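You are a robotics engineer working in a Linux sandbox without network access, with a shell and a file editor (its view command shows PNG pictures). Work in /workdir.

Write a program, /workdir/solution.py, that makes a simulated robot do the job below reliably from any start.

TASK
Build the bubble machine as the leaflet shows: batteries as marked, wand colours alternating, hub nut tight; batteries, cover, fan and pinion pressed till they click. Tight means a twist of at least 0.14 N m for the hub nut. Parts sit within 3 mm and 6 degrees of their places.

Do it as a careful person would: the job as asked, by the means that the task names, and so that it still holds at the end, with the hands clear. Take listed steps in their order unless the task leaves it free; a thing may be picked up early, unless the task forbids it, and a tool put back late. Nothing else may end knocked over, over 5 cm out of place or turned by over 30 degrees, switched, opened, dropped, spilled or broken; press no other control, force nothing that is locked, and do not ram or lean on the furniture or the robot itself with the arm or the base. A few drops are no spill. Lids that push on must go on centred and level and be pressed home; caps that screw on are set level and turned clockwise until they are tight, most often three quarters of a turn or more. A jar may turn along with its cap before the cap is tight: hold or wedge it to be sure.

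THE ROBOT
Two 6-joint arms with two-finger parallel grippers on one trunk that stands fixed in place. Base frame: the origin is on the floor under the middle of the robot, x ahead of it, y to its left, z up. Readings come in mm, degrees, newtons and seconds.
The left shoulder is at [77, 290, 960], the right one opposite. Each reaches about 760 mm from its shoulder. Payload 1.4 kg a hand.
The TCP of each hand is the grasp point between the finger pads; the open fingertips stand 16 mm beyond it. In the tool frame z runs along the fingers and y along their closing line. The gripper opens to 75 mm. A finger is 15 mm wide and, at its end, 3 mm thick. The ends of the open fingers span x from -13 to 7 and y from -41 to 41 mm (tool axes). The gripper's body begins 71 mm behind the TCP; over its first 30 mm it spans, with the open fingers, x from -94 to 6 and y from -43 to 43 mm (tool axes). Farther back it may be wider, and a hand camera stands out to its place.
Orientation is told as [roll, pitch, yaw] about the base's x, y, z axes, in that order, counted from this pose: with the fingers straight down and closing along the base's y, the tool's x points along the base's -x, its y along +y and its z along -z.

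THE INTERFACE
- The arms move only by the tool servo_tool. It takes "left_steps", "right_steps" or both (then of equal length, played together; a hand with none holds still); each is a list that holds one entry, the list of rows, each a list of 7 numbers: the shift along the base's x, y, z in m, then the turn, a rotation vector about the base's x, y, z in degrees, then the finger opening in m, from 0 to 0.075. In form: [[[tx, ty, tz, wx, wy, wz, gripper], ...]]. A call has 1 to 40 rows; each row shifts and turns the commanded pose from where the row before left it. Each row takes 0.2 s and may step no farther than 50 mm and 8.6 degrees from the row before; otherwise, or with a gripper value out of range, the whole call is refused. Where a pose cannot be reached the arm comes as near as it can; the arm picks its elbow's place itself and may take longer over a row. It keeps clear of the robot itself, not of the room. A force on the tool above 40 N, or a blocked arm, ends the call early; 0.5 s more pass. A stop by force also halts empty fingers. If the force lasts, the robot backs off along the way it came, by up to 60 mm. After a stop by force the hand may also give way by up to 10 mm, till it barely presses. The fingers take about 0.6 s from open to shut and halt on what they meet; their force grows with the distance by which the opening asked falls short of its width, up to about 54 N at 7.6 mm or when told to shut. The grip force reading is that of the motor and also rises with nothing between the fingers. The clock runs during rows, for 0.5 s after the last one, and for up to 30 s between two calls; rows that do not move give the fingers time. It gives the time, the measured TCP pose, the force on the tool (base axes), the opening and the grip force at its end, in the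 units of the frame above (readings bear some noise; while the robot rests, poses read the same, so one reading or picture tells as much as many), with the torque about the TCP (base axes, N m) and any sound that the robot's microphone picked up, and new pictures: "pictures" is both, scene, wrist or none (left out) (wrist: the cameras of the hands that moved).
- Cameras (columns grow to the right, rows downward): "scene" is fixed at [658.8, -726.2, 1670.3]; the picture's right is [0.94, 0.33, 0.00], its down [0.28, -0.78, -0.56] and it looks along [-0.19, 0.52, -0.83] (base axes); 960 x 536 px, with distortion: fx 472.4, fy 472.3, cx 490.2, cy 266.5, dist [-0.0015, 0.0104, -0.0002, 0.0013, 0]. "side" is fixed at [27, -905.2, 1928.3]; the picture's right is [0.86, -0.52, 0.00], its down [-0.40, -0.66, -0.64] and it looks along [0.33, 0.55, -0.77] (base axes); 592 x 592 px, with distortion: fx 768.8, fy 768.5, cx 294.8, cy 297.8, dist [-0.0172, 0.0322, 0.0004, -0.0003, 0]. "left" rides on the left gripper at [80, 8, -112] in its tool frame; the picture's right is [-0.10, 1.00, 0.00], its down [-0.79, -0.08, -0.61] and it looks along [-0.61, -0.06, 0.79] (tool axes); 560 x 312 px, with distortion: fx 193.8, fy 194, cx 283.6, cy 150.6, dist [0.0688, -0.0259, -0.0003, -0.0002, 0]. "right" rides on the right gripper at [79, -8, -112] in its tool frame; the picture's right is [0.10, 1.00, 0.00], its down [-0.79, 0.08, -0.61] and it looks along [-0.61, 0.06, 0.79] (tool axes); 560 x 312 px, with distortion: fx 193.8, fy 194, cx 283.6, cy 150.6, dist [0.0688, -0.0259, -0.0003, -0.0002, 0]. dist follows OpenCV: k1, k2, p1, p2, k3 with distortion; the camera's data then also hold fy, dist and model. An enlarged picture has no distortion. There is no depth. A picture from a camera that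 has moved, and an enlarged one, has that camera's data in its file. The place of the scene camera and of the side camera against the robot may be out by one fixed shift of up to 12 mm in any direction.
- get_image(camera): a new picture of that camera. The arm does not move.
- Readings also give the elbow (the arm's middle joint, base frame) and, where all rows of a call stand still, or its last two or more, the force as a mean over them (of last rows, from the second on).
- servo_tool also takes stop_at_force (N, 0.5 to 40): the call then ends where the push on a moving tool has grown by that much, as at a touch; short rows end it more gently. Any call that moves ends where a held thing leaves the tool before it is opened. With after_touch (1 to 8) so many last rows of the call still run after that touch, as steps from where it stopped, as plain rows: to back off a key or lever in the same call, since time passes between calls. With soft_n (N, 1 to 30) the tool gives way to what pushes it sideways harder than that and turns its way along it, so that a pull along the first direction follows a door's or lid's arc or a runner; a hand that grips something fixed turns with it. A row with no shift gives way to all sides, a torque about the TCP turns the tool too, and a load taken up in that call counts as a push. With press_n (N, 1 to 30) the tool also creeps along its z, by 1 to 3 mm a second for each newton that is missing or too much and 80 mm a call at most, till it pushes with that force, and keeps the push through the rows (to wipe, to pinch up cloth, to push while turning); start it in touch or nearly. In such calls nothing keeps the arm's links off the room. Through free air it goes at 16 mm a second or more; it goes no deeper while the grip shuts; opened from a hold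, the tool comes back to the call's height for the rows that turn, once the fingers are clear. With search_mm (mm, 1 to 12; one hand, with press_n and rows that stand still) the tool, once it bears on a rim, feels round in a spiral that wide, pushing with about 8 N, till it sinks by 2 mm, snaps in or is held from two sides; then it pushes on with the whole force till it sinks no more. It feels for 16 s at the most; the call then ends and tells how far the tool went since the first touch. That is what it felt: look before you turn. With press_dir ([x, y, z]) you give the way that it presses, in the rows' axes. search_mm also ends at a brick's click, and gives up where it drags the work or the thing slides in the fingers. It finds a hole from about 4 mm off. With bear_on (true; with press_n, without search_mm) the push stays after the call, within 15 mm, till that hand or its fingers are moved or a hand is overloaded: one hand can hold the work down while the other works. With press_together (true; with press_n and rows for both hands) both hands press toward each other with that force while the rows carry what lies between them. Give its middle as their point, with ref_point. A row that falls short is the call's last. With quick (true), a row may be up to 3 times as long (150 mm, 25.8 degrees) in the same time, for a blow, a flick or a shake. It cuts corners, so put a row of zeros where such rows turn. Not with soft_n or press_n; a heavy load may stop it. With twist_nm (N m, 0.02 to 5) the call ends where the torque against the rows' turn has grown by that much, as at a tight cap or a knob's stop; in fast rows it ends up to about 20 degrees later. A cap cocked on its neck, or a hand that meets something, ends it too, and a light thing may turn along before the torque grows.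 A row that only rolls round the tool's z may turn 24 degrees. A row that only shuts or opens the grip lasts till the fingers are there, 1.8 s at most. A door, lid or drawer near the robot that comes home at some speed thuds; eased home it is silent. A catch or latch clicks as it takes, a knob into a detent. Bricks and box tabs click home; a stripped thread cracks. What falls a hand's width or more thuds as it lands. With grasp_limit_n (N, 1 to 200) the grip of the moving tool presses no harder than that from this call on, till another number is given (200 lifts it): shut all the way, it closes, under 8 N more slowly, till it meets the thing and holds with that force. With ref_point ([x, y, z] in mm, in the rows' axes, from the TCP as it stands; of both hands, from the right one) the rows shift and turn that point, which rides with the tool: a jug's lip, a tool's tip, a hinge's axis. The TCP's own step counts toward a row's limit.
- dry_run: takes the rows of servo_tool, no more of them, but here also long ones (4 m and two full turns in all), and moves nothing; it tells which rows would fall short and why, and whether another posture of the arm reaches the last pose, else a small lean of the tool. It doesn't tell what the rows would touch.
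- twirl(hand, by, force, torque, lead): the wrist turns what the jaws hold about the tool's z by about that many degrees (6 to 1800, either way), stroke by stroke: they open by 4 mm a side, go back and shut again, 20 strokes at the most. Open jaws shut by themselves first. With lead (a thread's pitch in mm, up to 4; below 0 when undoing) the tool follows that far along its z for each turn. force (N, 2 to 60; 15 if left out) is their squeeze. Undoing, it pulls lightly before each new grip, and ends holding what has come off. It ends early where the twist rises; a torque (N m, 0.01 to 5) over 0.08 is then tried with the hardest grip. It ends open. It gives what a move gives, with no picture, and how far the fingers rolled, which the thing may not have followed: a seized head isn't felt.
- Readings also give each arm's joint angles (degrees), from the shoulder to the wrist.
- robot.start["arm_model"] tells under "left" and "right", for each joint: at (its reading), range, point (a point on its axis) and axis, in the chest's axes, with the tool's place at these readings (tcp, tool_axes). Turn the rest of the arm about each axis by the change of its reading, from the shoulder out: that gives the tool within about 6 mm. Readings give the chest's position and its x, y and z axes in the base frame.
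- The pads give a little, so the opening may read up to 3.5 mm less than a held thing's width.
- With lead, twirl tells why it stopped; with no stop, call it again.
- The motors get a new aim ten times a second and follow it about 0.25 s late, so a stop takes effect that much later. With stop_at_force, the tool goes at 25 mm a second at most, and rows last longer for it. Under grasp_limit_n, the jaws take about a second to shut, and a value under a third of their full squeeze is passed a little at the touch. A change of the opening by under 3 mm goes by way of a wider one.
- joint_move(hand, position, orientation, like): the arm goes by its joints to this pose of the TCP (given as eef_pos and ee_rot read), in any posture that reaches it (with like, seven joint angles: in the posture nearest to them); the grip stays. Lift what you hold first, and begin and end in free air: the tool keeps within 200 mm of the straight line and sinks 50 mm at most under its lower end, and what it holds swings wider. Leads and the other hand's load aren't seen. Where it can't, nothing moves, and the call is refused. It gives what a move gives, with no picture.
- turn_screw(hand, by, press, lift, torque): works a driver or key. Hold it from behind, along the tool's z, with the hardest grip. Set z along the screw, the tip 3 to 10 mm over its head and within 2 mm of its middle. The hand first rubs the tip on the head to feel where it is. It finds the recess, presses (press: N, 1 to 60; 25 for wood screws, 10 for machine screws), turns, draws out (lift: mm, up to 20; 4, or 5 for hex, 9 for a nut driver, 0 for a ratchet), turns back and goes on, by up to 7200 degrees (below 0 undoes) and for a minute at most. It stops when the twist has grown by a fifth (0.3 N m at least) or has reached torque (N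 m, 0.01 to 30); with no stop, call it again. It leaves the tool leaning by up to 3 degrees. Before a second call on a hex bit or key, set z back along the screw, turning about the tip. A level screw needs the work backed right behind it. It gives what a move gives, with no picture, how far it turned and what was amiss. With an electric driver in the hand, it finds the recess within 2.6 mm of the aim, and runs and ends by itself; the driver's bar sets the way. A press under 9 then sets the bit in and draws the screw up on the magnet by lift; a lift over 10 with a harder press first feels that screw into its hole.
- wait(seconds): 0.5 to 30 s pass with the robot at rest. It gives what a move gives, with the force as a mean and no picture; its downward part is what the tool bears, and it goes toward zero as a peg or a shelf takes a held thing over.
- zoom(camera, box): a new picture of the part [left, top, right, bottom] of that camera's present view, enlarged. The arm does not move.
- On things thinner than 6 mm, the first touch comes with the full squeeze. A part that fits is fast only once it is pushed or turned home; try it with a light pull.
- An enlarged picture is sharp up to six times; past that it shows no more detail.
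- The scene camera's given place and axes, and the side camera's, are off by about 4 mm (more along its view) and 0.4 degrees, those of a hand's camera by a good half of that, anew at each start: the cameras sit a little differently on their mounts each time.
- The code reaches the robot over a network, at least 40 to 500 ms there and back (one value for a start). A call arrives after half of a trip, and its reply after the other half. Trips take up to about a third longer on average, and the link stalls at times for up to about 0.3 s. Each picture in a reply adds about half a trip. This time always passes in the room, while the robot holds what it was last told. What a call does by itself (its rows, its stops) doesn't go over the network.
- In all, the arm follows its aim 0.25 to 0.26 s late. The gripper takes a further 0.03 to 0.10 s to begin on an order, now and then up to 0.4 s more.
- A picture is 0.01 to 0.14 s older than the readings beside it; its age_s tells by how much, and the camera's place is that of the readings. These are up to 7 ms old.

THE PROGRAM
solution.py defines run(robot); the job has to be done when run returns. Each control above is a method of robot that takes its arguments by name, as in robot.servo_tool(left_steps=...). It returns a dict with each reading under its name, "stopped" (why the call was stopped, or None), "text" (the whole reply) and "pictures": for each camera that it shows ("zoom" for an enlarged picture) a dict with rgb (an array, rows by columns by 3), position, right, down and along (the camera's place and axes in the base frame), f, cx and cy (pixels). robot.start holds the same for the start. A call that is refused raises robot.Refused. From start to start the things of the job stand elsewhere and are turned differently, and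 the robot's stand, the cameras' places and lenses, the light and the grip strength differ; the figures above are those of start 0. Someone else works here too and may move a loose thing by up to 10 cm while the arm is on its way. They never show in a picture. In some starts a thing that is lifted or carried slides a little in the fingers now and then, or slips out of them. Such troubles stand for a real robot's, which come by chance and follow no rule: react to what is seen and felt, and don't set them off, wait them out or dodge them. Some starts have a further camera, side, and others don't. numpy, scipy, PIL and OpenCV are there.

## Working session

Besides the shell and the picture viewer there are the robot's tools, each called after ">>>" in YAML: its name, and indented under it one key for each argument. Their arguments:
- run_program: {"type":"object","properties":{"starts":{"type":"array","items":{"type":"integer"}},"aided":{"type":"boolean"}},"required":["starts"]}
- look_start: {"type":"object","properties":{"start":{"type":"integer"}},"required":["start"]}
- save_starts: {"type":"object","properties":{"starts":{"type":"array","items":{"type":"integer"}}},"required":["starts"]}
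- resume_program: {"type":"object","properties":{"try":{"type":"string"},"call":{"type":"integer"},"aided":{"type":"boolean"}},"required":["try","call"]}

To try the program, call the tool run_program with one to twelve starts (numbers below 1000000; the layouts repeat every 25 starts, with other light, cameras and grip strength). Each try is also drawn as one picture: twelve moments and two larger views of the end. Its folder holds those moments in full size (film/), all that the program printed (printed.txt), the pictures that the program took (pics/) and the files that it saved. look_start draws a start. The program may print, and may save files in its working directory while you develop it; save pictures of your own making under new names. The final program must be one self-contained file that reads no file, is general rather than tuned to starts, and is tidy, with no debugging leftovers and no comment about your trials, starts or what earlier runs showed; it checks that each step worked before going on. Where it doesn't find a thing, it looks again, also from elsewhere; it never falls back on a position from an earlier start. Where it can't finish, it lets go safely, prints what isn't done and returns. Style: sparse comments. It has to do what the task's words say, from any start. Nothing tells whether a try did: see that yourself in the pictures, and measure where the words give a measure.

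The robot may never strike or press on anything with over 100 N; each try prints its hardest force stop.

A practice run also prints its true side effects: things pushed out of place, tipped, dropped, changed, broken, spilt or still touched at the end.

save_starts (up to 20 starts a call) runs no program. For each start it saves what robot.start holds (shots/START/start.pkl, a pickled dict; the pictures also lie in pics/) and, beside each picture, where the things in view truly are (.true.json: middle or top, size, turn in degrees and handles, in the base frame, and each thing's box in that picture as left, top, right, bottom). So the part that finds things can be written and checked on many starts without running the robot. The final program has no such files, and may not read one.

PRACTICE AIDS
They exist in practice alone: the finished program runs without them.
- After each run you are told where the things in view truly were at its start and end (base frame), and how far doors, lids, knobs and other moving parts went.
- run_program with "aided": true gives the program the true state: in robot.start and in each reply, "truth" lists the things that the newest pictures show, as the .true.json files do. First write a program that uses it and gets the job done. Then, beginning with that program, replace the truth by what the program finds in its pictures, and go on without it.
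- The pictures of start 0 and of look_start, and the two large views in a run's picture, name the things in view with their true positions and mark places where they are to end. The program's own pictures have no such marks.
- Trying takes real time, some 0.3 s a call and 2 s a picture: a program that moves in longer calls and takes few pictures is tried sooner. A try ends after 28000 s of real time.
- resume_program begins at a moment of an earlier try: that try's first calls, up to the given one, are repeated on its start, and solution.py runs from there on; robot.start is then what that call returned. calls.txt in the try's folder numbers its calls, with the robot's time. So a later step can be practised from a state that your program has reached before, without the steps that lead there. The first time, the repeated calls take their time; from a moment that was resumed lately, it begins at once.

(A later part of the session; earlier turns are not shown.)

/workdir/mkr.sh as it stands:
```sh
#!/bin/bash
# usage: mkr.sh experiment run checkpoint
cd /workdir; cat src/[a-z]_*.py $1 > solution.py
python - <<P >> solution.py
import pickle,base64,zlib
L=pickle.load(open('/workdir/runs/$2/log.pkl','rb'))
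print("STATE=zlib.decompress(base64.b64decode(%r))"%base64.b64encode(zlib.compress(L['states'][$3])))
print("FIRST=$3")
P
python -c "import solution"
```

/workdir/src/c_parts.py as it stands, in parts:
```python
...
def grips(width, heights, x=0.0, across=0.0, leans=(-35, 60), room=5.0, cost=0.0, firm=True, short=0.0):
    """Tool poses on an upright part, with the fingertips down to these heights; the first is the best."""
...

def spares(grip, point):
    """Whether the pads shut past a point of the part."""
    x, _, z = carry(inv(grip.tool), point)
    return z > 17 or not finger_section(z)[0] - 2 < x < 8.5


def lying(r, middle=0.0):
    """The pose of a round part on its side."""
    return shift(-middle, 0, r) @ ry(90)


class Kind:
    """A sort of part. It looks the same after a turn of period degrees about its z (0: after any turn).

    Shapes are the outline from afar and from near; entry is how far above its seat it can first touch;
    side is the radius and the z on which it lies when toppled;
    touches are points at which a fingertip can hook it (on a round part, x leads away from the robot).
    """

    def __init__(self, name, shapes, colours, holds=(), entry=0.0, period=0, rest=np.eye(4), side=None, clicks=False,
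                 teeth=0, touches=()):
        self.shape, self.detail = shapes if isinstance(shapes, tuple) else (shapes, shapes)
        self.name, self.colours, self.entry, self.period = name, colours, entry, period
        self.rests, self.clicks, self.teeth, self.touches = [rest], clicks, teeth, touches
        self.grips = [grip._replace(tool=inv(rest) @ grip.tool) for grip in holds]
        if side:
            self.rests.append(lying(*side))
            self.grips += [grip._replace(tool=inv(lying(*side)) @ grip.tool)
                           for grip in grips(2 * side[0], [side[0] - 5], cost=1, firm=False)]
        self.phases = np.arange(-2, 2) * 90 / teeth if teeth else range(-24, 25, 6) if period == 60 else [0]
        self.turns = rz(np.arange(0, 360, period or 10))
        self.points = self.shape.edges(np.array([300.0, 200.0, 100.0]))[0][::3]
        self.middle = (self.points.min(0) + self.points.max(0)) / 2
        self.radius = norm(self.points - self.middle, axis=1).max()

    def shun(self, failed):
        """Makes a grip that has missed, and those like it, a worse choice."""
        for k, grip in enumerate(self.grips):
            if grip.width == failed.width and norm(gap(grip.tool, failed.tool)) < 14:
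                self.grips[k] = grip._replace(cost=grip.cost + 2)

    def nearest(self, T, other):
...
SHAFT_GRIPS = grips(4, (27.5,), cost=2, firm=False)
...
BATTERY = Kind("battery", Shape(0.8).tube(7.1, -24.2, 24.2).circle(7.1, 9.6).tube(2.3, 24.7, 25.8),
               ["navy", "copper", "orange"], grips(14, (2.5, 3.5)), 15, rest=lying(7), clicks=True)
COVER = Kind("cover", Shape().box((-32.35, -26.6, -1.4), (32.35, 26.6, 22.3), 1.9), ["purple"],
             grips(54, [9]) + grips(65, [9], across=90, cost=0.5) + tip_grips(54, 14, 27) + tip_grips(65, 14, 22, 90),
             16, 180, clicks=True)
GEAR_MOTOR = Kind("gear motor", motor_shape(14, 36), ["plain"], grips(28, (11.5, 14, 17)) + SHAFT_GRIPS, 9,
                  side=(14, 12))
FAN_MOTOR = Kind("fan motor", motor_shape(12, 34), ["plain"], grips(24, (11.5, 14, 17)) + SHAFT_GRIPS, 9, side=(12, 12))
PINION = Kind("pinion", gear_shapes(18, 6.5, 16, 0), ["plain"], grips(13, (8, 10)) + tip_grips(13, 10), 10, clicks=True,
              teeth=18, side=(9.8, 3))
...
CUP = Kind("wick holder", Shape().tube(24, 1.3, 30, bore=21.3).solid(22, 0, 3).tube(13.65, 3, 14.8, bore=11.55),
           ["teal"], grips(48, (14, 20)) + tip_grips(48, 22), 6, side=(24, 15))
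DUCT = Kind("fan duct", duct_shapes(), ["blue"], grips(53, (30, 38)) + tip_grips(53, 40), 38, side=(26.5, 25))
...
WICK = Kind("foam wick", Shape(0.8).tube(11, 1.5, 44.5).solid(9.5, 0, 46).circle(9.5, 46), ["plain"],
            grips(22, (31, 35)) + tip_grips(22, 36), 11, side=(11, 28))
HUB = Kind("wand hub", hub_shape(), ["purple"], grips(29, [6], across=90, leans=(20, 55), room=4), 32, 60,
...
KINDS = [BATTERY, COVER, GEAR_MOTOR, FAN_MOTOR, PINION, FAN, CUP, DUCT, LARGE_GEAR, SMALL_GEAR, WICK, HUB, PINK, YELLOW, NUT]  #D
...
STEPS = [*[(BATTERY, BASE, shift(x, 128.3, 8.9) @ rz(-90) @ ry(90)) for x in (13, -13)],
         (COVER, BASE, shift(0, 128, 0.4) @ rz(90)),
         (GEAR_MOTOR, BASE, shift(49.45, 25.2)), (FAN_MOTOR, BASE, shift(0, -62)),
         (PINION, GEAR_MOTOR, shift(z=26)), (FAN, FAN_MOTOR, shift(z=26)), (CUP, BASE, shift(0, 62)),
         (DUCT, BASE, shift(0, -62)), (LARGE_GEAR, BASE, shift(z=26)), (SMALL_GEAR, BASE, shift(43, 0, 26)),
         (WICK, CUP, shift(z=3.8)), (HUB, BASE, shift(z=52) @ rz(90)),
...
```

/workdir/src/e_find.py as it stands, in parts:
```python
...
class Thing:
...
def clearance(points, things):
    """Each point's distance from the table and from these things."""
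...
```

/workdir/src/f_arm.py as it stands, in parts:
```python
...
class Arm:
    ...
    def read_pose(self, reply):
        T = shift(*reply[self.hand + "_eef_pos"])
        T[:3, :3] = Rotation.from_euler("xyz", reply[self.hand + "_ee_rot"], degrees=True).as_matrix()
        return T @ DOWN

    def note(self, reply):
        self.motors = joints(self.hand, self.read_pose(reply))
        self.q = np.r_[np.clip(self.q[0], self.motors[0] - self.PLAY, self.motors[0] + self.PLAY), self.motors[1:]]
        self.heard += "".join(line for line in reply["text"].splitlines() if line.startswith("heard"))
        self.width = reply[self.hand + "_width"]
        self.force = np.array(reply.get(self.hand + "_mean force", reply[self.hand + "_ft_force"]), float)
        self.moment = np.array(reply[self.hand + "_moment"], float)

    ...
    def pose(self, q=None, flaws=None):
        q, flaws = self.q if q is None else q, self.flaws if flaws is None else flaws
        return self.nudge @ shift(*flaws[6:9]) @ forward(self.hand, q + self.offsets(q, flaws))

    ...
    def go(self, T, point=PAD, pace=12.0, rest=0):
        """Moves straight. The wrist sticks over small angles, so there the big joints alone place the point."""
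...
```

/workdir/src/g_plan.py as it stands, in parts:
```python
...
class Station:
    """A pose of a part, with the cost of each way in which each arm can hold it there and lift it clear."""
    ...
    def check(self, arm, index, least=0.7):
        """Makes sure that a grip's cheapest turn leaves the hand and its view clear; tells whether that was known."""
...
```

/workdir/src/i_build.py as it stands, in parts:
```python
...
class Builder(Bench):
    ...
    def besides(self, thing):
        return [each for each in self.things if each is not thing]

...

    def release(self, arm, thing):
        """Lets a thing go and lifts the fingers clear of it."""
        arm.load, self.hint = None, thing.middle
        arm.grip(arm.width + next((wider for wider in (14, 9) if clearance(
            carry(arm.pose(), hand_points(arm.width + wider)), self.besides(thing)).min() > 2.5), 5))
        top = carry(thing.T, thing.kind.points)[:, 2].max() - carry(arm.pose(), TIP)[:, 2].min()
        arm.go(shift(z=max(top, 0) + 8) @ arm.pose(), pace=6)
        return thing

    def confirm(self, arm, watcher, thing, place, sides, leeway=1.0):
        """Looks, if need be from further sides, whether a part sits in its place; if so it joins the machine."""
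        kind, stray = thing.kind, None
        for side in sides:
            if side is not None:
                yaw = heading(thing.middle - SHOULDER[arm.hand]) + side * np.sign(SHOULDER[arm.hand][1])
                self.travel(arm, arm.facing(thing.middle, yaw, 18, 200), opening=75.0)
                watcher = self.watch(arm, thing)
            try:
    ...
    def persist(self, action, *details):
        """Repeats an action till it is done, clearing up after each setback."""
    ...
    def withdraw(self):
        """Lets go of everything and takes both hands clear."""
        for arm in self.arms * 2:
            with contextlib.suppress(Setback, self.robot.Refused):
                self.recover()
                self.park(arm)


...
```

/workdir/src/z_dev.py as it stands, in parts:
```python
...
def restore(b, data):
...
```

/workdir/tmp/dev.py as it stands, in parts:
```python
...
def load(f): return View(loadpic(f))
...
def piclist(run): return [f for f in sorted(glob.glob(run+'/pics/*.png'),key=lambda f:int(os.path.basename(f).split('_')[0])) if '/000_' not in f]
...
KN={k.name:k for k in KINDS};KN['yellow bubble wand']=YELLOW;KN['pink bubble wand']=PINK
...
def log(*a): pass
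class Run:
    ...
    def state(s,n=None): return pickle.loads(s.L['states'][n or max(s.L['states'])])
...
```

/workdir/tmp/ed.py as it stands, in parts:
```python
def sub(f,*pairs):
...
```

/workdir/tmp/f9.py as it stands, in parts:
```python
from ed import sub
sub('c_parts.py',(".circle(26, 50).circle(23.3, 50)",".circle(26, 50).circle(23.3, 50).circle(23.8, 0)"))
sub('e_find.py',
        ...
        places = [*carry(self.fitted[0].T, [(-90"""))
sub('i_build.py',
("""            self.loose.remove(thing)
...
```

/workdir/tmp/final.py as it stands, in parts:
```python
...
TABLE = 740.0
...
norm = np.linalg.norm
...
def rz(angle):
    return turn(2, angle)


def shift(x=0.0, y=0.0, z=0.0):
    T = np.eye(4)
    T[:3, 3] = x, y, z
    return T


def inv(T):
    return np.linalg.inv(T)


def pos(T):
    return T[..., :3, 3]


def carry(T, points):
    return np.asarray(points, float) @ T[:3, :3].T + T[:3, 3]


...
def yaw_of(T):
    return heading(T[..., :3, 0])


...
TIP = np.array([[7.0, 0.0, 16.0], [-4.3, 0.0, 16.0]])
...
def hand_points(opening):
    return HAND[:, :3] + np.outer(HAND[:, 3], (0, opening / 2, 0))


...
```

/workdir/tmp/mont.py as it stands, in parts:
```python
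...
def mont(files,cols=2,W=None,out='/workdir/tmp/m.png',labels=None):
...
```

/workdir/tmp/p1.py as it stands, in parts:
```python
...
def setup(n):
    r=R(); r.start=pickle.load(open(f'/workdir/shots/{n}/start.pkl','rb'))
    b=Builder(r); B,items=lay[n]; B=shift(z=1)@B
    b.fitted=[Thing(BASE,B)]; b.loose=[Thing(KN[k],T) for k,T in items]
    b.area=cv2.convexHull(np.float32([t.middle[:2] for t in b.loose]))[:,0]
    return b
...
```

```bash
cd /workdir && cat src/z_dev.py tmp/p1.py tmp/dev.py tmp/ed.py; sed -n 1,40p tmp/q9.py; cat exp/e11.py; grep -n "def hand_points" -A32 src/*.py | cut -d- -f3- | head -70
```

```text
# ---- dev only
import pickle, time, traceback, sys, base64, zlib
np.set_printoptions(precision=2, suppress=True, linewidth=200)
DEV = dict(n=0, t=0.0, fits=[], calls=[], out=None, states={}, b=None)
SHAPE_NAMES = {id(FINGERS): ("fingers", 0)}
for _k in KINDS + [BASE]:
    SHAPE_NAMES[id(_k.detail)] = (_k.name, 1)
    SHAPE_NAMES[id(_k.shape)] = (_k.name, 0)


def log(tag, fit=None, *words):
    line = f"[{DEV['n']} {DEV['t']:.0f}s] {tag} " + " ".join(f"{w:.2f}" if isinstance(w, float) else str(w) for w in words)
    if fit is not None:
        line += f" #{len(DEV['fits'])} score {fit.score:.2f} n{fit.count} d{fit.d} sd{np.sqrt(np.diag(inv(fit.information)))}"
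        DEV["fits"].append(dict(tag=tag, n=DEV["n"], views=[(v.id, v.T.copy(), cv2.imencode(".png", v.blind)[1]) for v in fit.views],
                                bodies=[(SHAPE_NAMES[id(s)], T) for s, T in fit.bodies],
                                blockers=[(SHAPE_NAMES[id(s)], T) for s, T in fit.blockers],
                                frame=fit.frame, prior=fit.prior, d=fit.d, score=fit.score))
    if DEV["out"]:
        DEV["out"].write(line + "\n")
        DEV["out"].flush()


_view_init = View.__init__


def _view(self, picture):
    _view_init(self, picture)
    self.id = picture.get("id")


View.__init__ = _view


class Spy:
    def __init__(self, robot):
        self.robot, self.start, self.Refused = robot, robot.start, robot.Refused
        if "STATE" in globals():
            DEV["n"] = FIRST
            self.start = dict(self.wait(seconds=0.5))
            self.start["pictures"] = {c: self.get_image(camera=c)["pictures"][c] for c in [*HANDS, *pickle.loads(STATE)["cams"]]}

    def __getattr__(self, name):
        def call(**k):
            r = getattr(self.robot, name)(**k)
            DEV["n"] += 1
            DEV["t"] = r.get("t", DEV["t"])
            for c, p in (r.get("pictures") or {}).items():
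                p["id"] = DEV["n"]
            DEV["calls"].append((DEV["n"], name, k, {a: b for a, b in r.items() if a != "pictures"}))
            odd = [l for l in r["text"].split("\n") if not l.startswith(("t:", "left_", "right_", "chest", "left joints", "right joints"))]
            if odd and name not in ("zoom", "get_image"):
                log("SAID", None, " | ".join(odd))
            return r
        return call


def snapshot(b):
    pack = lambda t: t and (t.kind.name, t.T, t.score)
    return pickle.dumps(dict(
        fitted=[pack(t) for t in b.fitted], loose=[pack(t) for t in b.loose], cams={c: v.T for c, v in b.cameras.items()},
        rest={k: v for k, v in b.__dict__.items() if k in ("registered", "area")},
        arms=[{**{k: v for k, v in a.__dict__.items() if k not in ("robot", "both")}, "load": pack(a.load)} for a in b.arms]))


def checkpoint(b):
    DEV["states"][DEV["n"]] = snapshot(b)


def restore(b, data):
    s = pickle.loads(data)
    kinds = {k.name: k for k in KINDS + [BASE]}
    unpack = lambda t: t and Thing(kinds[t[0]], t[1], t[2])
    b.fitted, b.loose = [unpack(t) for t in s["fitted"]], [unpack(t) for t in s["loose"]]
    for c, T in s["cams"].items():
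        b.cameras[c].T = T
    b.__dict__.update(s["rest"])
    for t in b.fitted[1:]:
        t.parent = next(f for f in b.fitted if f.kind is next(s[1] for s in STEPS if s[0] is t.kind))
    for a, d in zip(b.arms, s["arms"]):
        a.__dict__.update({**d, "load": unpack(d["load"])})


_run = globals().get("run")


def run(robot):
    DEV["out"] = open("log.txt", "w")
    t0 = time.time()
    try:
        globals().get("experiment", _run)(Spy(robot))
    except Exception:
        print(traceback.format_exc()[-200:])
        log(traceback.format_exc())
    finally:
        print(f"calls {DEV['n']} sim {DEV['t']:.0f} wall {time.time() - t0:.0f} cpu {time.process_time():.0f}")
        pickle.dump({k: DEV[k] for k in ("fits", "calls", "states")}, open("log.pkl", "wb"))
from dev import *
lay=pickle.load(open('/workdir/tmp/lay.pkl','rb'))
class R: pass
def setup(n):
    r=R(); r.start=pickle.load(open(f'/workdir/shots/{n}/start.pkl','rb'))
    b=Builder(r); B,items=lay[n]; B=shift(z=1)@B
    b.fitted=[Thing(BASE,B)]; b.loose=[Thing(KN[k],T) for k,T in items]
    b.area=cv2.convexHull(np.float32([t.middle[:2] for t in b.loose]))[:,0]
    return b
if __name__=='__main__':
  for n in map(int,sys.argv[1:]):
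    b=setup(n); out=[]; t0=time.time()
    def drag(t,m):
        if m and not m[0].stretched: return False
        w=plan_drag(t,t.kind.touches[:1] if m else t.kind.touches,b.arms,b.besides(t))
        if w: a,T,p=w; p=gap(T@shift(z=16),p@shift(z=16))[:3]; t.T=shift(*p)@t.T; out.append(f'drag {t.kind.name} J3={a.solve(T)[2]:.0f} q6={a.solve(T)[5]:.0f} {p[:2].round()}'); return True
        out.append(f'NODRAG {t.kind.name} {t.middle[:2].round()}')
    for t in b.hemmed_in():
        for k in range(4):
            m=plan_fetch(t,b.arms,b.besides(t),b.area)
            if drag(t,m): continue
            if m: t.T=m[0].station.T; out.append(f'fetch {t.kind.name} w{m[0].grip.width} {m[0].cost:.0f}')
            break
    for kind,par,seat in STEPS:
        seat=next(t.T for t in b.fitted if t.kind is par)@seat
        for k in range(4):
            m,t=b.choose(b.loose,kind,seat,b.fitted)
            if not t or not drag(t,m): break
        if t: b.loose.remove(t)
        if t and not m: out.append('NONE '+kind.name)
        if m and (len(m)>1 or m[-1].cost>17): out.append(f"{kind.name}:{''.join(x.arm.hand[0] for x in m)}{m[-1].cost:.0f}")
        b.fitted.append(Thing(kind,seat))
    print(n,f'{time.time()-t0:.0f}s',' '.join('; '.join(out).split()).replace(' wand',''))
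import glob,json,pickle,sys,time,os
sys.path.insert(0,'/workdir/tmp')
for _f in sorted(glob.glob('/workdir/src/[a-y]_*.py')): exec(compile(open(_f).read(),_f,'exec'))
from mont import mont
np.set_printoptions(precision=2,suppress=True,linewidth=170)
def loadpic(f):
    f=f[:-4] if f.endswith('.png') else f
    c=json.load(open(f+'.json')); c['rgb']=cv2.imread(f+'.png')[:,:,::-1]; return c
def load(f): return View(loadpic(f))
def draw(view,bodies,blockers=(),k=2,crop=None,col=(0,0,255)):
    im=cv2.resize(view.rgb[:,:,::-1],None,fx=k,fy=k,interpolation=cv2.INTER_CUBIC)
    b=cv2.resize(view.blind,None,fx=k,fy=k,interpolation=cv2.INTER_NEAREST)
    cv2.drawContours(im,cv2.findContours(b,cv2.RETR_LIST,cv2.CHAIN_APPROX_NONE)[0],-1,(255,128,0),1)
    if not bodies: return im
    p,t=outline(view,bodies,blockers); u=(view.project(p)+.5)*k-.5
    for x,y in u: cv2.circle(im,(int(x*16),int(y*16)),12,col,-1,cv2.LINE_AA,4)
    if crop and len(u):
        c=(u.min(0)+u.max(0))/2; r=int((u.max(0)-u.min(0)).max()/2*crop)+4
        im=cv2.getRectSubPix(im,(2*r,2*r),(float(c[0]),float(c[1])))
    return im
def shapefit(make,par,obs,fixed=(),its=(1.5,1.0,0.7,0.5,0.4,0.35,0.35),psig=3.0):
    """obs: list of dict(views,T,frame,sigma)"""
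    names=[n for n in par if n not in fixed]; p0=dict(par)
    fits=[Fit(o['views'],[(make(par),o['T'])],o.get('frame',o['T']),o['sigma']) for o in obs]
    for f,o in zip(fits,obs): f.d=o.get('d',np.zeros(6)).copy()
    for w in its:
        S=make(par); Sp=[make({**par,n:par[n]+1e-4}) for n in names]
        H=np.eye(len(names))/psig**2; g=-np.array([par[n]-p0[n] for n in names])/psig**2
        for f,o in zip(fits,obs):
            f.bodies=[(S,o['T'])]; f.refine((w,)); T=f.placed()[0][1]; rows=[]
            for v in f.views:
                eye=carry(inv(T),pos(v.T)); p,t=S.edges(eye); P=carry(T,p)
                keep=v.shows(v.project(P))&~S.hides(p,eye)
                if keep.sum()<5: continue
                P=P[keep];px,nr=trace(v,P,t[keep]@T[:3,:3].T); sc=v.scale(P); band=np.hypot(w*sc,.7)
                off,cl=nearest_edges(v.tensor(),px,nr,band); wt=cl*np.exp(-.5*(off/band)**2)/(6*(.09+(.15*sc)**2))
                J=[]
                for s2 in Sp:
                    p2=s2.edges(eye)[0]
                    J.append(((v.project(carry(T,p2[keep]))-px)*nr).sum(1)/1e-4 if len(p2)==len(p) else np.zeros(len(px)))
                rows.append(np.c_[f._slopes(v,P,px,nr),np.array(J).T,off,wt])
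            if not rows: continue
            rows=np.vstack(rows);A=rows[:,:-2];N=A.T@(A*rows[:,-1:]);b=A.T@(rows[:,-2]*rows[:,-1]);N[:6,:6]+=f.prior;b[:6]-=f.prior@f.d
            X=N[6:,:6]@inv(N[:6,:6]);H+=N[6:,6:]-X@N[:6,6:];g+=b[6:]-X@b[:6]
        dp=np.linalg.solve(H,g)
        for n,x in zip(names,dp): par[n]+=x
    S=make(par)
    for f,o in zip(fits,obs): f.bodies=[(S,o['T'])]; f.refine((.5,.35))
    print(' '.join(f'{n}={par[n]:.2f}({s:.2f})' for n,s in zip(names,np.sqrt(np.diag(inv(H))))),'scores',np.array([f.score for f in fits]))
    return fits
if os.path.exists('/workdir/tmp/m.png'): os.remove('/workdir/tmp/m.png')
def piclist(run): return [f for f in sorted(glob.glob(run+'/pics/*.png'),key=lambda f:int(os.path.basename(f).split('_')[0])) if '/000_' not in f]
def readpose(st,h):
    T=shift(*st[h+'_eef_pos']);T[:3,:3]=Rotation.from_euler('xyz',st[h+'_ee_rot'],degrees=True).as_matrix();return T@DOWN
def plot(series,size=(300,200),title=''):
    im=np.full((size[1],size[0],3),255,np.uint8);A=np.vstack(series);lo,hi=A.min(0),A.max(0)+1e-9
    for s,c in zip(series,[(0,0,0),(0,0,255),(255,0,0),(0,150,0),(200,0,200),(0,160,200),(150,150,0)]*3):
        u=((np.array(s)-lo)/(hi-lo)*[size[0]-10,-(size[1]-24)]+[5,size[1]-5]).astype(np.int32);cv2.polylines(im,[u],False,c,1,cv2.LINE_AA)
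        for x in u: cv2.circle(im,tuple(int(k) for k in x),1,c,-1)
    cv2.putText(im,f'{title} x{lo[0]:.1f}..{hi[0]:.1f} y{lo[1]:.2f}..{hi[1]:.2f}',(2,12),0,.4,(0,0,0));return im
def truthpose(t):
    T=shift(*t['centre'][:2],t['foot_top_z'][0])@rz(t['yaw'])
    if t['name']=='battery': return shift(*t['centre'])@rz(t['yaw'])@ry(90)
    if 'bubble' in t['name']: return T@shift(-25)
    return T
def truth(n): return [(t['name'],truthpose(t)) for t in json.load(open(glob.glob(f'/workdir/shots/{n}/pics/*scene.true.json')[0]))['things']]
KN={k.name:k for k in KINDS};KN['yellow bubble wand']=YELLOW;KN['pink bubble wand']=PINK
SHAPES={n:k.shape for n,k in KN.items()}
KN['base']=BASE
def log(*a): pass
class Run:
    def __init__(s,name):
        s.dir=glob.glob(f'/workdir/runs/{name}')[0]; s.L=pickle.load(open(s.dir+'/log.pkl','rb'))
        s.files=dict(zip([c[0] for c in s.L['calls'] if c[1] in('zoom','get_image')][::-1],piclist(s.dir)[::-1]))
    def pic(s,n): return load(s.files[n])
    def shape(s,k): return FINGERS if k[0]=='fingers' else (KN[k[0]].detail if k[1] else KN[k[0]].shape)
    def fit(s,i):
        r=s.L['fits'][i]; V=[]
        for n,T,b in r['views']:
            v=s.pic(n); v.T=T; v.blind=cv2.imdecode(b,0); V.append(v)
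        f=Fit(V,[(s.shape(k),T) for k,T in r['bodies']],r['frame'],np.ones(6),[(s.shape(k),T) for k,T in r['blockers']]); f.prior=r['prior']; f.d=r['d']; f.score=r['score']; return f
    def show(s,i,**k):
        f=s.fit(i); out=[draw(v,f.placed(),f.blockers,**k) for v in f.views]
        for im in out: cv2.putText(im,str(i),(5,im.shape[0]//12),0,im.shape[0]/400,(255,255,255),max(1,im.shape[0]//250))
        return out
    def state(s,n=None): return pickle.loads(s.L['states'][n or max(s.L['states'])])
def jointlog(R,h):
    """per servo call: n, list of commanded joints per row, motors after, reply"""
    n=int(R.dir.split('start')[1]); st=R.L.get('start') or pickle.load(open(f'/workdir/shots/{n}/start.pkl','rb'))
    T=readpose(st,h); out=[]
    for k,name,a,r in R.L['calls']:
        if name=='servo_tool' and h+'_steps' in a:
            Q=[]
            for row in a[h+'_steps'][0]:
                T=moved(T,np.r_[np.array(row[:3])*1000,row[3:6]]); Q.append(joints(h,T))
            out.append((k,np.array(Q),joints(h,readpose(r,h)),r))
            if r['stopped']: T=readpose(r,h)
    return out
def canon(h,q):
    s=1 if h=='right' else -1
    return np.array([s*q[0],q[1],q[3],q[4],-s*(q[5]-90),-s*q[6]])
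ff=lambda v:' '.join(f'{x:6.2f}' for x in v)
def obs(R,name,tags=('measure',),sigma=(2,2,1.5,.4,.4,0)):
    o=[]
    for i,r in enumerate(R.L['fits']):
        if r['tag'] in tags and r['bodies'][0][0][0]==name:
            f=R.fit(i); o.append(dict(views=f.views,T=f.placed()[0][1],sigma=sigma))
    return o
def sub(f,*pairs):
    f='/workdir/src/'+f; s=open(f).read()
    for a,b in pairs:
        if isinstance(a,tuple):
            i=s.index(a[0]); j=s.index(a[1],i) if a[1] else len(s); s=s[:i]+b+s[j:]
        else:
            assert s.count(a)==1,(f,a,s.count(a)); s=s.replace(a,b)
    open(f,'w').write(s)
from dev import *
import re
rel=collections.defaultdict(collections.Counter); side=collections.defaultdict(list)
for d in sorted(glob.glob('/workdir/runs/02[789]_*')):
    R=Run(os.path.basename(d)); txt=open(d+'/log.txt').read()
    plans=[(int(a),b) for a,b in re.findall(r'\[(\d+) \d+s\] PLAN (.*?) \[',txt)]
    C=[c for c in R.L['calls'] if c[1]=='servo_tool']
    for a,b,c in zip(C,C[1:],C[2:]):
        for h in HANDS:
            if all(h+'_steps' in x[2] for x in(a,b,c)) and a[2][h+'_steps'][0][-1][6]==0 and b[2][h+'_steps'][0][0][6]>0 and a[3][h+'_width']>2:
                k=[p[1] for p in plans if p[0]<b[0]]
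                if k:
                    rel[k[-1]][round(b[2][h+'_steps'][0][0][6]*1000-a[3][h+'_width'])]+=1
                    A,B,Cc=(readpose(x[3],h) for x in(a,b,c))
                    side[k[-1]].append([abs(carry(inv(A)@X,PAD)[1]) for X in(B,Cc)])
for k,v in rel.items(): print(k,dict(v),'side shift open/lift p50',np.median(side[k],0).round(1),'max',np.max(side[k],0).round(1))
print()
for d in sorted(glob.glob('/workdir/runs/0[12]*')):
    if not os.path.exists(d+'/log.txt'): continue
    txt=open(d+'/log.txt').read(); last=None
    for l in txt.split('\n'):
        m=re.search(r'(PLAN|FETCH) ([a-z ]+)',l)
        if m: last=m[2]
        if 'SETBACK it slipped' in l or 'does not sit right' in l: print(os.path.basename(d),l.split()[0],last,'slip' if 'slipped' in l else 'sit','=>',open(d+'/printed.txt').read()[:75].split('\n')[0])
def experiment(robot):
    b=Builder(robot); restore(b,STATE)
    arm=b.arms[1]
    for a in b.arms:
        a.command=a.read_pose(robot.start); a.note(robot.start); a.opening=a.width
    def say(tag):
        r=DEV['calls'][-1][3]
        if 'right_eef_pos' in r: print(tag,r['right_joint angles'][1:5],r['right_eef_pos'],pos(arm.command).round(),arm.force.round(),(r['stopped'] or '')[:50])
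    r=robot.wait(seconds=0.5); say('start')
    arm.bend_elbow(r); say('bent')
    robot.wait(seconds=1); say('wait')
    try:
        arm.drive([],3); say('zero')
        arm.adrift=True
        arm.go(shift(-30,0,20)@arm.pose(),rest=2); say('in')
        b.park(arm); say('park')
        b.park(arm,PARKS[1]); say('park2')
        b.persist(b.fit_part,*STEPS[-1]); say('nut')
    except Setback as e: print(e); say('setback')
src/a_geom.py:171:def hand_points(opening):
    return HAND[:, :3] + np.outer(HAND[:, 3], (0, opening / 2, 0))
```

```bash
cd /workdir && sed -n 18,92p src/h_bench.py; sed -n 95,172p src/a_geom.py; diff -rq src tmp/src_bak7
```

```text
        self.cameras = {name: View(picture) for name, picture in robot.start["pictures"].items() if name not in HANDS}
        self.registered = set()
        self.fitted, self.loose, self.ghosts = [], [], []

    @property
    def things(self):
        return self.fitted + self.loose

    @property
    def carried(self):
        return [arm.held() for arm in self.arms if arm.load]

    @property
    def wheel(self):
        """The hub and its wands, which turn freely on the post."""
        return [each for each in self.fitted if each.kind in (HUB, PINK, YELLOW)]

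    def other(self, arm):
        return self.arms[arm is self.arms[0]]

    def nearer_arm(self, point):
        return min(self.arms, key=lambda arm: norm(point - SHOULDER[arm.hand]))

    def apart(self, arm, path):
        """How near an arm comes to the other one along these joint angles."""
        there = self.other(arm).bones().reshape(-1, 1, 3)
        return min(norm(arm.bones(q).reshape(-1, 3) - there, axis=2).min() for q in path)

    def room(self, arm, T, opening=0.0):
        """The gap that the hand and its load keep from the table and from all on it."""
        points = hand_points(max(arm.width, opening))[::3]
        if arm.load:
            points = np.vstack([points, carry(arm.load.T, arm.load.kind.points)])
        points = carry(T, points)
        return min(clearance(points, self.things).min(), points[:, 2].min() - TABLE - 42)

    def travel(self, arm, goal, land=True, opening=None, right_of_way=True):
        """Up, across and, to land, down. The fingers take a new opening once they are up."""
        opening = arm.opening if opening is None else opening
        start = arm.pose()
        for height in np.arange(min(start[2, 3], goal[2, 3], 985), 1000, 15):
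            over = [shift(z=max(height - T[2, 3], 0)) @ T for T in (start, arm.nudge @ goal)]
            ends = [arm.solve(arm.within_reach(T)) for T in over]
            across = list(np.linspace(*ends, int(abs(ends[1] - ends[0]).max() / 2.5) + 2))
            if all(self.room(arm, arm.pose(q), opening) > 16 for q in across):
                break
        across = [arm.solve(arm.within_reach(arm.pose(q))) for q in across]
        legs = [[arm.q] + arm.line(start, over[0], 8), across, across[-1:] + arm.line(over[1], arm.nudge @ goal, 8)]
        if right_of_way and self.apart(arm, sum(legs, [])) < min(ELBOW_ROOM, self.apart(arm, [arm.q]) - 3):
            self.park(self.other(arm), right_of_way=False)
        up, across, down = (arm.glide(leg) if abs(leg[-1] - leg[0]).max() > 0.05 else [] for leg in legs)
        if up and opening != arm.opening:
            arm.follow(up)
            up = []
        if norm(pos(goal) - pos(start)) > 100:
            arm.nudge = np.eye(4)
        arm.opening = opening
        arm.follow(up + across + down * land, rest=2)

    def park(self, arm, parks=PARKS[0], right_of_way=True):
        goal = tool(*parks[arm.hand])
        if norm(pos(goal) - pos(arm.pose())) > 30:
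            self.travel(arm, goal, right_of_way=right_of_way)

    def locate(self, arm, views, things, doubt):
        """Measures where a hand is among these things and puts its views right; doubt is how many mm it may be off."""
        things = things or self.fitted
        blockers = [each.body for each in self.carried + self.wheel if each not in things]
        scale = views[0].f[0] / np.mean([norm(thing.middle - pos(views[0].T)) for thing in things])
        best = None
        for doubt, heights in ((doubt, [0]), (9, [-10, 0, 10])):
            fit = Fit(views, [thing.body for thing in things], shift(*pos(arm.pose())),
                      np.repeat((doubt, doubt / 5), 3), blockers)
            if doubt > 1:
                fit.search(2.5 * doubt * scale, [np.r_[0, 0, z, 0, 0, 0] for z in heights], 1 + len(heights),

# ---------------------------------------------------------------- the arms' kinematics

DOWN = np.diag([-1.0, 1.0, -1.0, 1.0])
SHOULDER = {"left": np.array([60.0, 300.0, 960.0]), "right": np.array([60.0, -300.0, 960.0])}
UPPER, FORE, KINK = 264.0, np.hypot(245, 60), np.degrees(np.arctan2(60, 245))
WRIST = np.array([-44.0, 0.0, -166.3])
LOWEST = np.array([-100, -60, KINK + 12, -87, -87, -117])
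HIGHEST = np.array([100, 116, 165, 87, 87, 117])


def forward(hand, q):
    return (shift(*SHOULDER[hand]) @ rz(q[0]) @ shift(20) @ ry(q[1]) @ shift(z=UPPER) @ ry(q[2] - 90)
            @ shift(245, 0, 60) @ ry(q[3] - 90) @ shift(z=-74) @ rx(q[4]) @ rz(q[5]) @ DOWN @ shift(*-WRIST))


def joints(hand, T):
    """Joint angles for one tool pose or an array of them; out of reach the elbow reads under KINK."""
    w = pos(T) + T[..., :3, :3] @ WRIST - SHOULDER[hand]
    swing = heading(w)
    M = rz(-swing) @ T @ DOWN
    pitch = np.arctan2(M[..., 0, 2], M[..., 2, 2])
    x = np.hypot(w[..., 0], w[..., 1]) - 20 + 74 * np.sin(pitch)
    z = w[..., 2] + 74 * np.cos(pitch)
    d = np.hypot(x, z)
    bend = np.arccos(np.clip((d * d - UPPER ** 2 - FORE ** 2) / (2 * UPPER * FORE), -1, 1))
    raised = np.arccos(np.clip((d * d + UPPER ** 2 - FORE ** 2) / (2 * UPPER * d), -1, 1))
    shoulder = np.degrees(np.arctan2(x, z) - raised)
    elbow = np.degrees(bend) + KINK - np.maximum(d - UPPER - FORE, 0)
    return np.stack([swing, shoulder, elbow, np.degrees(pitch) + 180 - shoulder - elbow,
                     -np.degrees(np.arcsin(np.clip(M[..., 1, 2], -1, 1))),
                     np.degrees(np.arctan2(M[..., 1, 0], M[..., 1, 1]))], -1)


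def slack(q):
    """How many degrees the tightest joint is from its end."""
    return np.minimum(q - LOWEST, HIGHEST - q).min(-1)


def tool(point, yaw, lean=0.0, roll=0.0):
    """A tool pose whose fingers lean from straight down toward the heading yaw."""
    return shift(*point) @ rz(yaw) @ ry(-np.asarray(lean)) @ rx(roll) @ DOWN




PAD = np.array([0.5, 0.0, 10.0])
TIP = np.array([[7.0, 0.0, 16.0], [-4.3, 0.0, 16.0]])


def finger_section(z):
    """The front edge's x and the thickness of a finger at this z of the tool."""
    return (np.interp(z, (-52, -36.8, 2, 16), (-94, -50, -16.9, -4.3)),
            np.interp(z, (-65, -36, -18, -11.6, 16), (28, 17.2, 9.6, 7, 2.6)))


def hand_cloud():
    """Points on the shut hand, each with the side toward which it opens."""
    rows = []
    for z in 16 - 87 * np.linspace(0, 1, 20) ** 1.5:
        front, thick = finger_section(z)
        step = min(2.3 + (16 - z) / 8, 7)
        section = list(itertools.product(np.linspace(front, 7, int((7 - front) / step) + 2), (0, thick)))
        section += [(7, y) for y in np.arange(step, thick, step)]
        rows += [(x, side * y, z, side) for x, y in section for side in (-1, 1)]
    for low, high in (((-94, -48, -101), (6, 48, -71)), ((75, -20, -134), (99, 20, -108)),
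                      ((-16, -12, -127), (75, 12, -117)), ((-12, -30, -250), (-10, 30, -101))):
        grid = itertools.product(*(np.linspace(a, b, (b - a) // 8 + 2) for a, b in zip(low, high)))
        rows += [(x, y, z, 0) for x, y, z in grid if x == high[0] or abs(y) == high[1] or z == high[2]]
    return np.array(rows)


HAND = hand_cloud()
HAND_MARGIN = np.clip(1 + norm(HAND[:, :3] - PAD, axis=1) / 25, 0, 4)


def hand_points(opening):
    return HAND[:, :3] + np.outer(HAND[:, 3], (0, opening / 2, 0))
```

```bash
cd /workdir/tmp && grep -n "def clearance" -A14 ../src/*.py | cut -d- -f3- && cat > e1.py <<'E'
from ed import sub
sub('i_build.py',(('    def release(self','    def confirm('),'''    def release(self, arm, thing):
        """Lets a thing go, opening as wide as its neighbours allow, and lifts the fingers clear of it."""
        arm.load, self.hint, T = None, thing.middle, arm.pose()

        def gaps(wider):
            return clearance(carry(T, hand_points(arm.width + wider)), self.besides(thing))

        least = np.minimum(gaps(0) - 0.3, 2)
        arm.grip(arm.width + next((wider for wider in (14, 11, 9, 7) if (gaps(wider) > least).all()), 5))
        top = carry(thing.T, thing.kind.points)[:, 2].max() - carry(T, TIP)[:, 2].min()
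        arm.go(shift(z=max(top, 0) + 8) @ T, pace=6)
        return thing

'''))
sub('c_parts.py',
('''def spares(grip''','''def end_grips(r, length, x):
    """Grips on the ends of a round part that lies far off and crosswise."""
    return grips(length, [max(r - 7, 2.5)], x, 90, (45, 53), cost=4, firm=False)


def spares(grip'''),
('''    side is the radius and the z on which it lies when toppled;
''','''    side is the radius and the z on which it lies when toppled; length is given if it has solid ends to grip;
'''),
('''rest=np.eye(4), side=None, clicks=False,
                 teeth=0, touches=()):''','''rest=np.eye(4), side=None, length=0,
                 clicks=False, teeth=0, touches=()):'''),
('''            self.rests.append(lying(*side))
            self.grips += [grip._replace(tool=inv(lying(*side)) @ grip.tool)
                           for grip in grips(2 * side[0], [side[0] - 5], cost=1, firm=False)]
''','''            r, middle = side
            self.rests.append(lying(r, middle))
            holds = grips(2 * r, [r - 5], cost=1, firm=False)
            holds += end_grips(r, length, length / 2 - middle) if length else []
            self.grips += [grip._replace(tool=inv(self.rests[1]) @ grip.tool) for grip in holds]
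'''),
('''["navy", "copper", "orange"], grips(14, (2.5, 3.5)), 15, rest=lying(7), clicks=True)''','''["navy", "copper", "orange"], grips(14, (2.5, 3.5)) + end_grips(7, 50, 0.8), 15, rest=lying(7),
               clicks=True)'''),
('side=(14, 12))','side=(14, 12), length=36)'),
(' SHAFT_GRIPS, 9, side=(12, 12))',' SHAFT_GRIPS, 9,\n                 side=(12, 12), length=34)'),
('side=(11, 28))','side=(11, 28), length=46)'))
E
python e1.py && cat > p9.py <<'E'
from p1 import *
b=setup(0); arm=b.arms[1]
for kind,rest in ((GEAR_MOTOR,1),(FAN_MOTOR,1),(WICK,1),(BATTERY,0),(GEAR_MOTOR,0),(WICK,0),(PINION,0),(PINION,1),(CUP,0),(CUP,1),(DUCT,0),(DUCT,1),(COVER,0)):
    out=[]
    for yaw in range(0,181,15) if rest or kind in(BATTERY,COVER) else [0]:
        best=0
        for d in range(770,480,-5):
            R_=kind.rests[rest]
            T=shift(60+d,-300,TABLE)@rz(yaw)@shift(*-carry(R_,kind.middle)[:2])@R_
            s=Station(kind,T,[arm],[])
            ok=np.flatnonzero(np.isfinite(s.costs[arm].min(0)))
            for i in ok:
                s.check(arm,i)
                if np.isfinite(s.costs[arm][:,i].min()): best=d; break
            if best: break
        out.append(best)
    print(kind.name,rest,out)
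E
time python p9.py
```

```text
../src/e_find.py:39:def clearance(points, things):
    """Each point's distance from the table and from these things."""
    room = points[:, 2] - TABLE
    for thing in things:
        near = norm(points - thing.middle, axis=1) < thing.kind.radius + 25
        if near.any():
            room[near] = np.minimum(room[near], thing.kind.shape.distance(carry(inv(thing.T), points[near])))
    return room


def silhouette(view, thing, grow=0.0):
    """The pixels, as indices into the picture, that a thing covers."""
    box = view.project(carry(thing.T, thing.kind.points))
    pad = (grow + 6) * view.scale(thing.middle) + 2
    low = np.clip(box.min(0) - pad, 0, view.size).astype(int)
gear motor 1 [715, 715, 715, 705, 685, 705, 710, 705, 685, 695, 705, 705, 700]
fan motor 1 [705, 710, 700, 680, 680, 695, 700, 695, 680, 670, 690, 700, 695]
foam wick 1 [695, 700, 690, 675, 680, 695, 700, 695, 680, 680, 700, 710, 705]
battery 0 [700, 695, 690, 670, 680, 695, 700, 695, 680, 670, 690, 695, 700]
gear motor 0 [725]
foam wick 0 [735]
pinion 0 [715]
pinion 1 [705, 710, 700, 680, 645, 595, 580, 625, 665, 670, 690, 700, 695]
wick holder 0 [725]
wick holder 1 [715, 720, 720, 705, 675, 635, 615, 635, 680, 710, 725, 730, 720]
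fan duct 0 [735]
fan duct 1 [725, 725, 725, 705, 675, 635, 615, 635, 680, 715, 735, 740, 730]
cover 0 [745, 735, 715, 675, 710, 730, 740, 730, 710, 675, 715, 735, 745]
real	0m7.453s
user	0m6.044s
sys	0m0.195s
```

```bash
cd /workdir/tmp && cp src_bak7/c_parts.py ../src/c_parts.py && cat > e2.py <<'E'
from ed import sub
sub('c_parts.py',
('''def spares(grip''','''def end_grips(r, low, high):
    """The same for a round part that lies crosswise, by the near edges of its ends."""
    return grips(high - low, [max(r - 7, 2.5)], (low + high) / 2, 90, (45, 70), cost=4, firm=False, short=r - 1)


def spares(grip'''),
(('''        if side:
            self.rests.append''','''        self.phases'''),''),
('''        self.radius = norm(self.points - self.middle, axis=1).max()
''','''        self.radius = norm(self.points - self.middle, axis=1).max()
        if side:
            r, middle = side
            ends = self.points[norm(self.points[:, :2], axis=1) > r / 2, 2] - middle
            holds = grips(2 * r, [r - 5], cost=1, firm=False) + end_grips(r, ends.min(), ends.max())
            self.rests.append(lying(r, middle))
            self.grips += [grip._replace(tool=inv(self.rests[1]) @ grip.tool) for grip in holds]
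'''),
('''["navy", "copper", "orange"], grips(14, (2.5, 3.5)), 15, rest=lying(7), clicks=True)''','''["navy", "copper", "orange"], grips(14, (2.5, 3.5)) + end_grips(7, -24.5, 25), 15, rest=lying(7),
               clicks=True)'''))
E
python e2.py && python p9.py && python - <<'E'
from dev import *
for k in KINDS: print(k.name,len(k.grips),sorted({round(float(g.width),1) for g in k.grips}))
E
cd /workdir; grep -n "slipped\|PLAN gear motor\|out of reach" runs/029_start92/log.txt | cut -c1-200 | head; python - <<'E'
import pickle
L=pickle.load(open('/workdir/runs/029_start92/log.pkl','rb')); print(list(L['states']))
E
```

```text
gear motor 1 [715, 715, 715, 705, 700, 715, 720, 715, 690, 695, 705, 705, 700]
fan motor 1 [705, 710, 700, 680, 690, 705, 710, 705, 685, 670, 690, 700, 695]
foam wick 1 [695, 700, 690, 675, 685, 705, 710, 705, 685, 680, 700, 710, 705]
battery 0 [700, 695, 690, 670, 685, 700, 705, 700, 685, 670, 690, 695, 700]
gear motor 0 [725]
foam wick 0 [735]
pinion 0 [715]
pinion 1 [705, 710, 700, 680, 685, 705, 710, 705, 685, 670, 690, 700, 695]
wick holder 0 [725]
wick holder 1 [715, 720, 720, 705, 715, 740, 745, 740, 715, 710, 725, 730, 720]
fan duct 0 [735]
fan duct 1 [725, 725, 725, 705, 720, 740, 750, 740, 720, 715, 735, 740, 730]
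cover 0 [745, 735, 715, 675, 710, 730, 740, 730, 710, 675, 715, 735, 745]
battery 114 [14.0, 49.5]
cover 132 [54.0, 65.0]
gear motor 252 [4.0, 23.1, 28.0]
fan motor 252 [4.0, 23.1, 24.0]
pinion 180 [13.0, 16.9, 19.6]
fan 112 [44.0]
wick holder 180 [28.7, 48.0]
fan duct 180 [50.0, 53.0]
large gear 112 [22.0]
small gear 112 [16.0]
foam wick 180 [22.0, 44.5]
wand hub 20 [29.0]
pink wand 264 [5.0, 12.0, 32.4]
yellow wand 264 [5.0, 12.0, 32.4]
hub nut 112 [30.0]
144:[165 230s] PLAN gear motor [('left', 28, np.float64(12.6), array([-19.,  15., 148., -15.,  21.,  29.]), array([-34.,  66.,  50.,  29., -15., -26.]))]
161:[183 268s] SETBACK it slipped out of the fingers
165:[193 294s] PLAN gear motor []
166:[193 294s] SETBACK it is out of reach
170:[200 312s] PLAN gear motor []
171:[200 312s] SETBACK it is out of reach
175:[207 330s] PLAN gear motor []
176:[207 330s] SETBACK it is out of reach
180:[214 348s] PLAN gear motor []
181:[214 348s] SETBACK it is out of reach
[48, 83, 131, 165]
```

```bash
cd /workdir/tmp && cat > e3.py <<'E'
from ed import sub
sub('c_parts.py',
('''            ends = self.points[norm(self.points[:, :2], axis=1) > r / 2, 2] - middle
''','''            length = self.points[norm(self.points[:, :2], axis=1) > r / 2, 2].max()
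'''),('end_grips(r, ends.min(), ends.max())','end_grips(r, -middle, length - middle)'))
E
python e3.py; cd /workdir; cat > exp/e12.py <<'E'
def experiment(robot):
    b=Builder(robot); restore(b,STATE)
    for a in b.arms:
        a.command=a.read_pose(robot.start); a.note(robot.start); a.opening=75.0; a.adrift=True; a.nudge=np.eye(4)
    b.loose=[t for t in b.loose if t.kind is not GEAR_MOTOR]
    b.persist(b.fit_part,*STEPS[3]); print('ok')
    b.withdraw()
E
./mkr.sh exp/e12.py 029_start92 165; sed -n 186,196p runs/029_start92/calls.txt | cut -c1-100
```

```text
186 270.6 s zoom
187 279.6 s servo_tool
188 286.6 s servo_tool
189 286.7 s get_image
190 287.0 s zoom
191 294.2 s servo_tool
192 294.3 s zoom
193 294.7 s zoom
194 295.9 s zoom
195 303.6 s servo_tool
196 303.7 s get_image
```

>>> resume_program:
  try: "029_start92"
  call: 200

```text
start 92: the program ran to its end; ended at 569 s after 98 calls; force stops 0; side effects: none; picture: runs/030_start92/film.png
truly, at the start (base frame, mm): fan motor middle [681.0, 138.0, 757.0], turned 8.0 degrees; gear motor middle [372.0, 245.0, 758.0], turned 14.0 degrees; fan duct middle [678.0, 223.0, 765.0], turned -94.0 degrees; small gear middle [571.0, 269.0, 749.0], turned 138.0 degrees; large gear middle [534.0, 374.0, 753.0], turned -176.0 degrees; wick holder middle [672.0, -146.0, 755.0], turned 109.0 degrees; foam wick middle [415.0, -200.0, 763.0], turned -179.0 degrees; wand hub middle [577.0, -376.0, 745.0], turned 11.0 degrees; yellow bubble wand middle [496.0, -488.0, 748.0], turned -111.0 degrees; pink bubble wand middle [346.0, -352.0, 748.0], turned 117.0 degrees; yellow bubble wand middle [768.0, -298.0, 748.0], turned 106.0 degrees; pink bubble wand middle [438.0, -397.0, 748.0],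 turned 170.0 degrees; yellow bubble wand middle [716.0, -441.0, 748.0], turned -145.0 degrees; pink bubble wand middle [422.0, -577.0, 748.0], turned -143.0 degrees; battery middle [376.0, 85.0, 747.0], turned -68.0 degrees; battery middle [378.0, 157.0, 747.0], turned -53.0 degrees
truly, at the end (base frame, mm): fan motor middle [681.0, 138.0, 757.0], turned 8.0 degrees; gear motor middle [730.0, -30.0, 754.0], turned 9.0 degrees; fan duct middle [678.0, 223.0, 765.0], turned -94.0 degrees; small gear middle [571.0, 269.0, 749.0], turned 138.0 degrees; large gear middle [534.0, 374.0, 753.0], turned -176.0 degrees; wick holder middle [672.0, -146.0, 755.0], turned 109.0 degrees; foam wick middle [415.0, -200.0, 763.0], turned -179.0 degrees; wand hub middle [577.0, -376.0, 745.0], turned 11.0 degrees; yellow bubble wand middle [496.0, -488.0, 748.0], turned -111.0 degrees; pink bubble wand middle [346.0, -352.0, 748.0], turned 117.0 degrees; yellow bubble wand middle [768.0, -298.0, 748.0], turned 106.0 degrees; pink bubble wand middle [438.0, -397.0, 748.0], turned 170.0 degrees; yellow bubble wand middle [716.0, -441.0, 748.0], turned -145.0 degrees; pink bubble wand middle [422.0, -577.0, 748.0], turned -143.0 degrees; battery cover middle [510.0, 48.0, 770.0], turned 90.0 degrees; fan middle [489.0, 201.0, 747.0], turned -116.0 degrees
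S[3]); print('ok')
    ~~~~~~~~~^^^^^^^^^^^^^^^^^^^^^^
  File "solution.py", line 2213, in persist
    raise Impasse(trouble or "it could not be brought there")
<run_path>.Impasse: it is out of reach

calls 263 sim 568 wall 361 cpu 59
```

```bash
cd /workdir/tmp && cat > p10.py <<'E'
from p1 import *
b=setup(17); R_=Run('029_start92'); s=R_.state(165)
un=lambda t:t and Thing(KN[t[0]],t[1],t[2])
b.fitted=[un(t) for t in s['fitted']]; b.loose=[un(t) for t in s['loose'] if t[0]!='gear motor']; b.area=s['rest']['area']
for a,d in zip(b.arms,s['arms']): a.__dict__.update(d); a.nudge=np.eye(4); print(a.flaws)
print(pos(b.fitted[0].T),yaw_of(b.fitted[0].T))
arm=b.arms[1]; kind=GEAR_MOTOR
for yaw in (99,-81):
  for dx in (0,-4,-8,-12,-20):
    T=shift(730+dx,-30,TABLE)@rz(yaw)@shift(-6)@kind.rests[1]
    out=[]
    for things in ([],b.things):
        st=Station(kind,T,[arm],things); n0=np.isfinite(st.costs[arm]).sum()
        for i in np.flatnonzero(np.isfinite(st.costs[arm].min(0))): st.check(arm,i)
        out+=[n0,np.isfinite(st.costs[arm].min(0)).sum()]
    print(yaw,dx,np.array(out))
R2=Run('030_start92'); fs=piclist(R2.dir)
mont([cv2.imread(f) for f in fs if 'zoom' in f][:6])
E
python p10.py
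```

```text
[ 0.21  0.39 -0.11  3.05 -0.01  4.12 14.09 11.05 -1.2   0.23]
[-0.04  0.02  0.08  2.66  0.89  0.87 15.78  2.86 -2.18  0.37]
[515.14 -72.78 759.  ] 0.29329133258999324
99 0 [13  3 13  0]
99 -4 [16  6 16  0]
99 -8 [16  6 16  0]
99 -12 [18  8 18  0]
99 -20 [19  9 19  0]
-81 0 [13  3 13  0]
-81 -4 [13  3 13  0]
-81 -8 [16  6 16  0]
-81 -12 [16  6 16  0]
-81 -20 [19  9 19  0]
```

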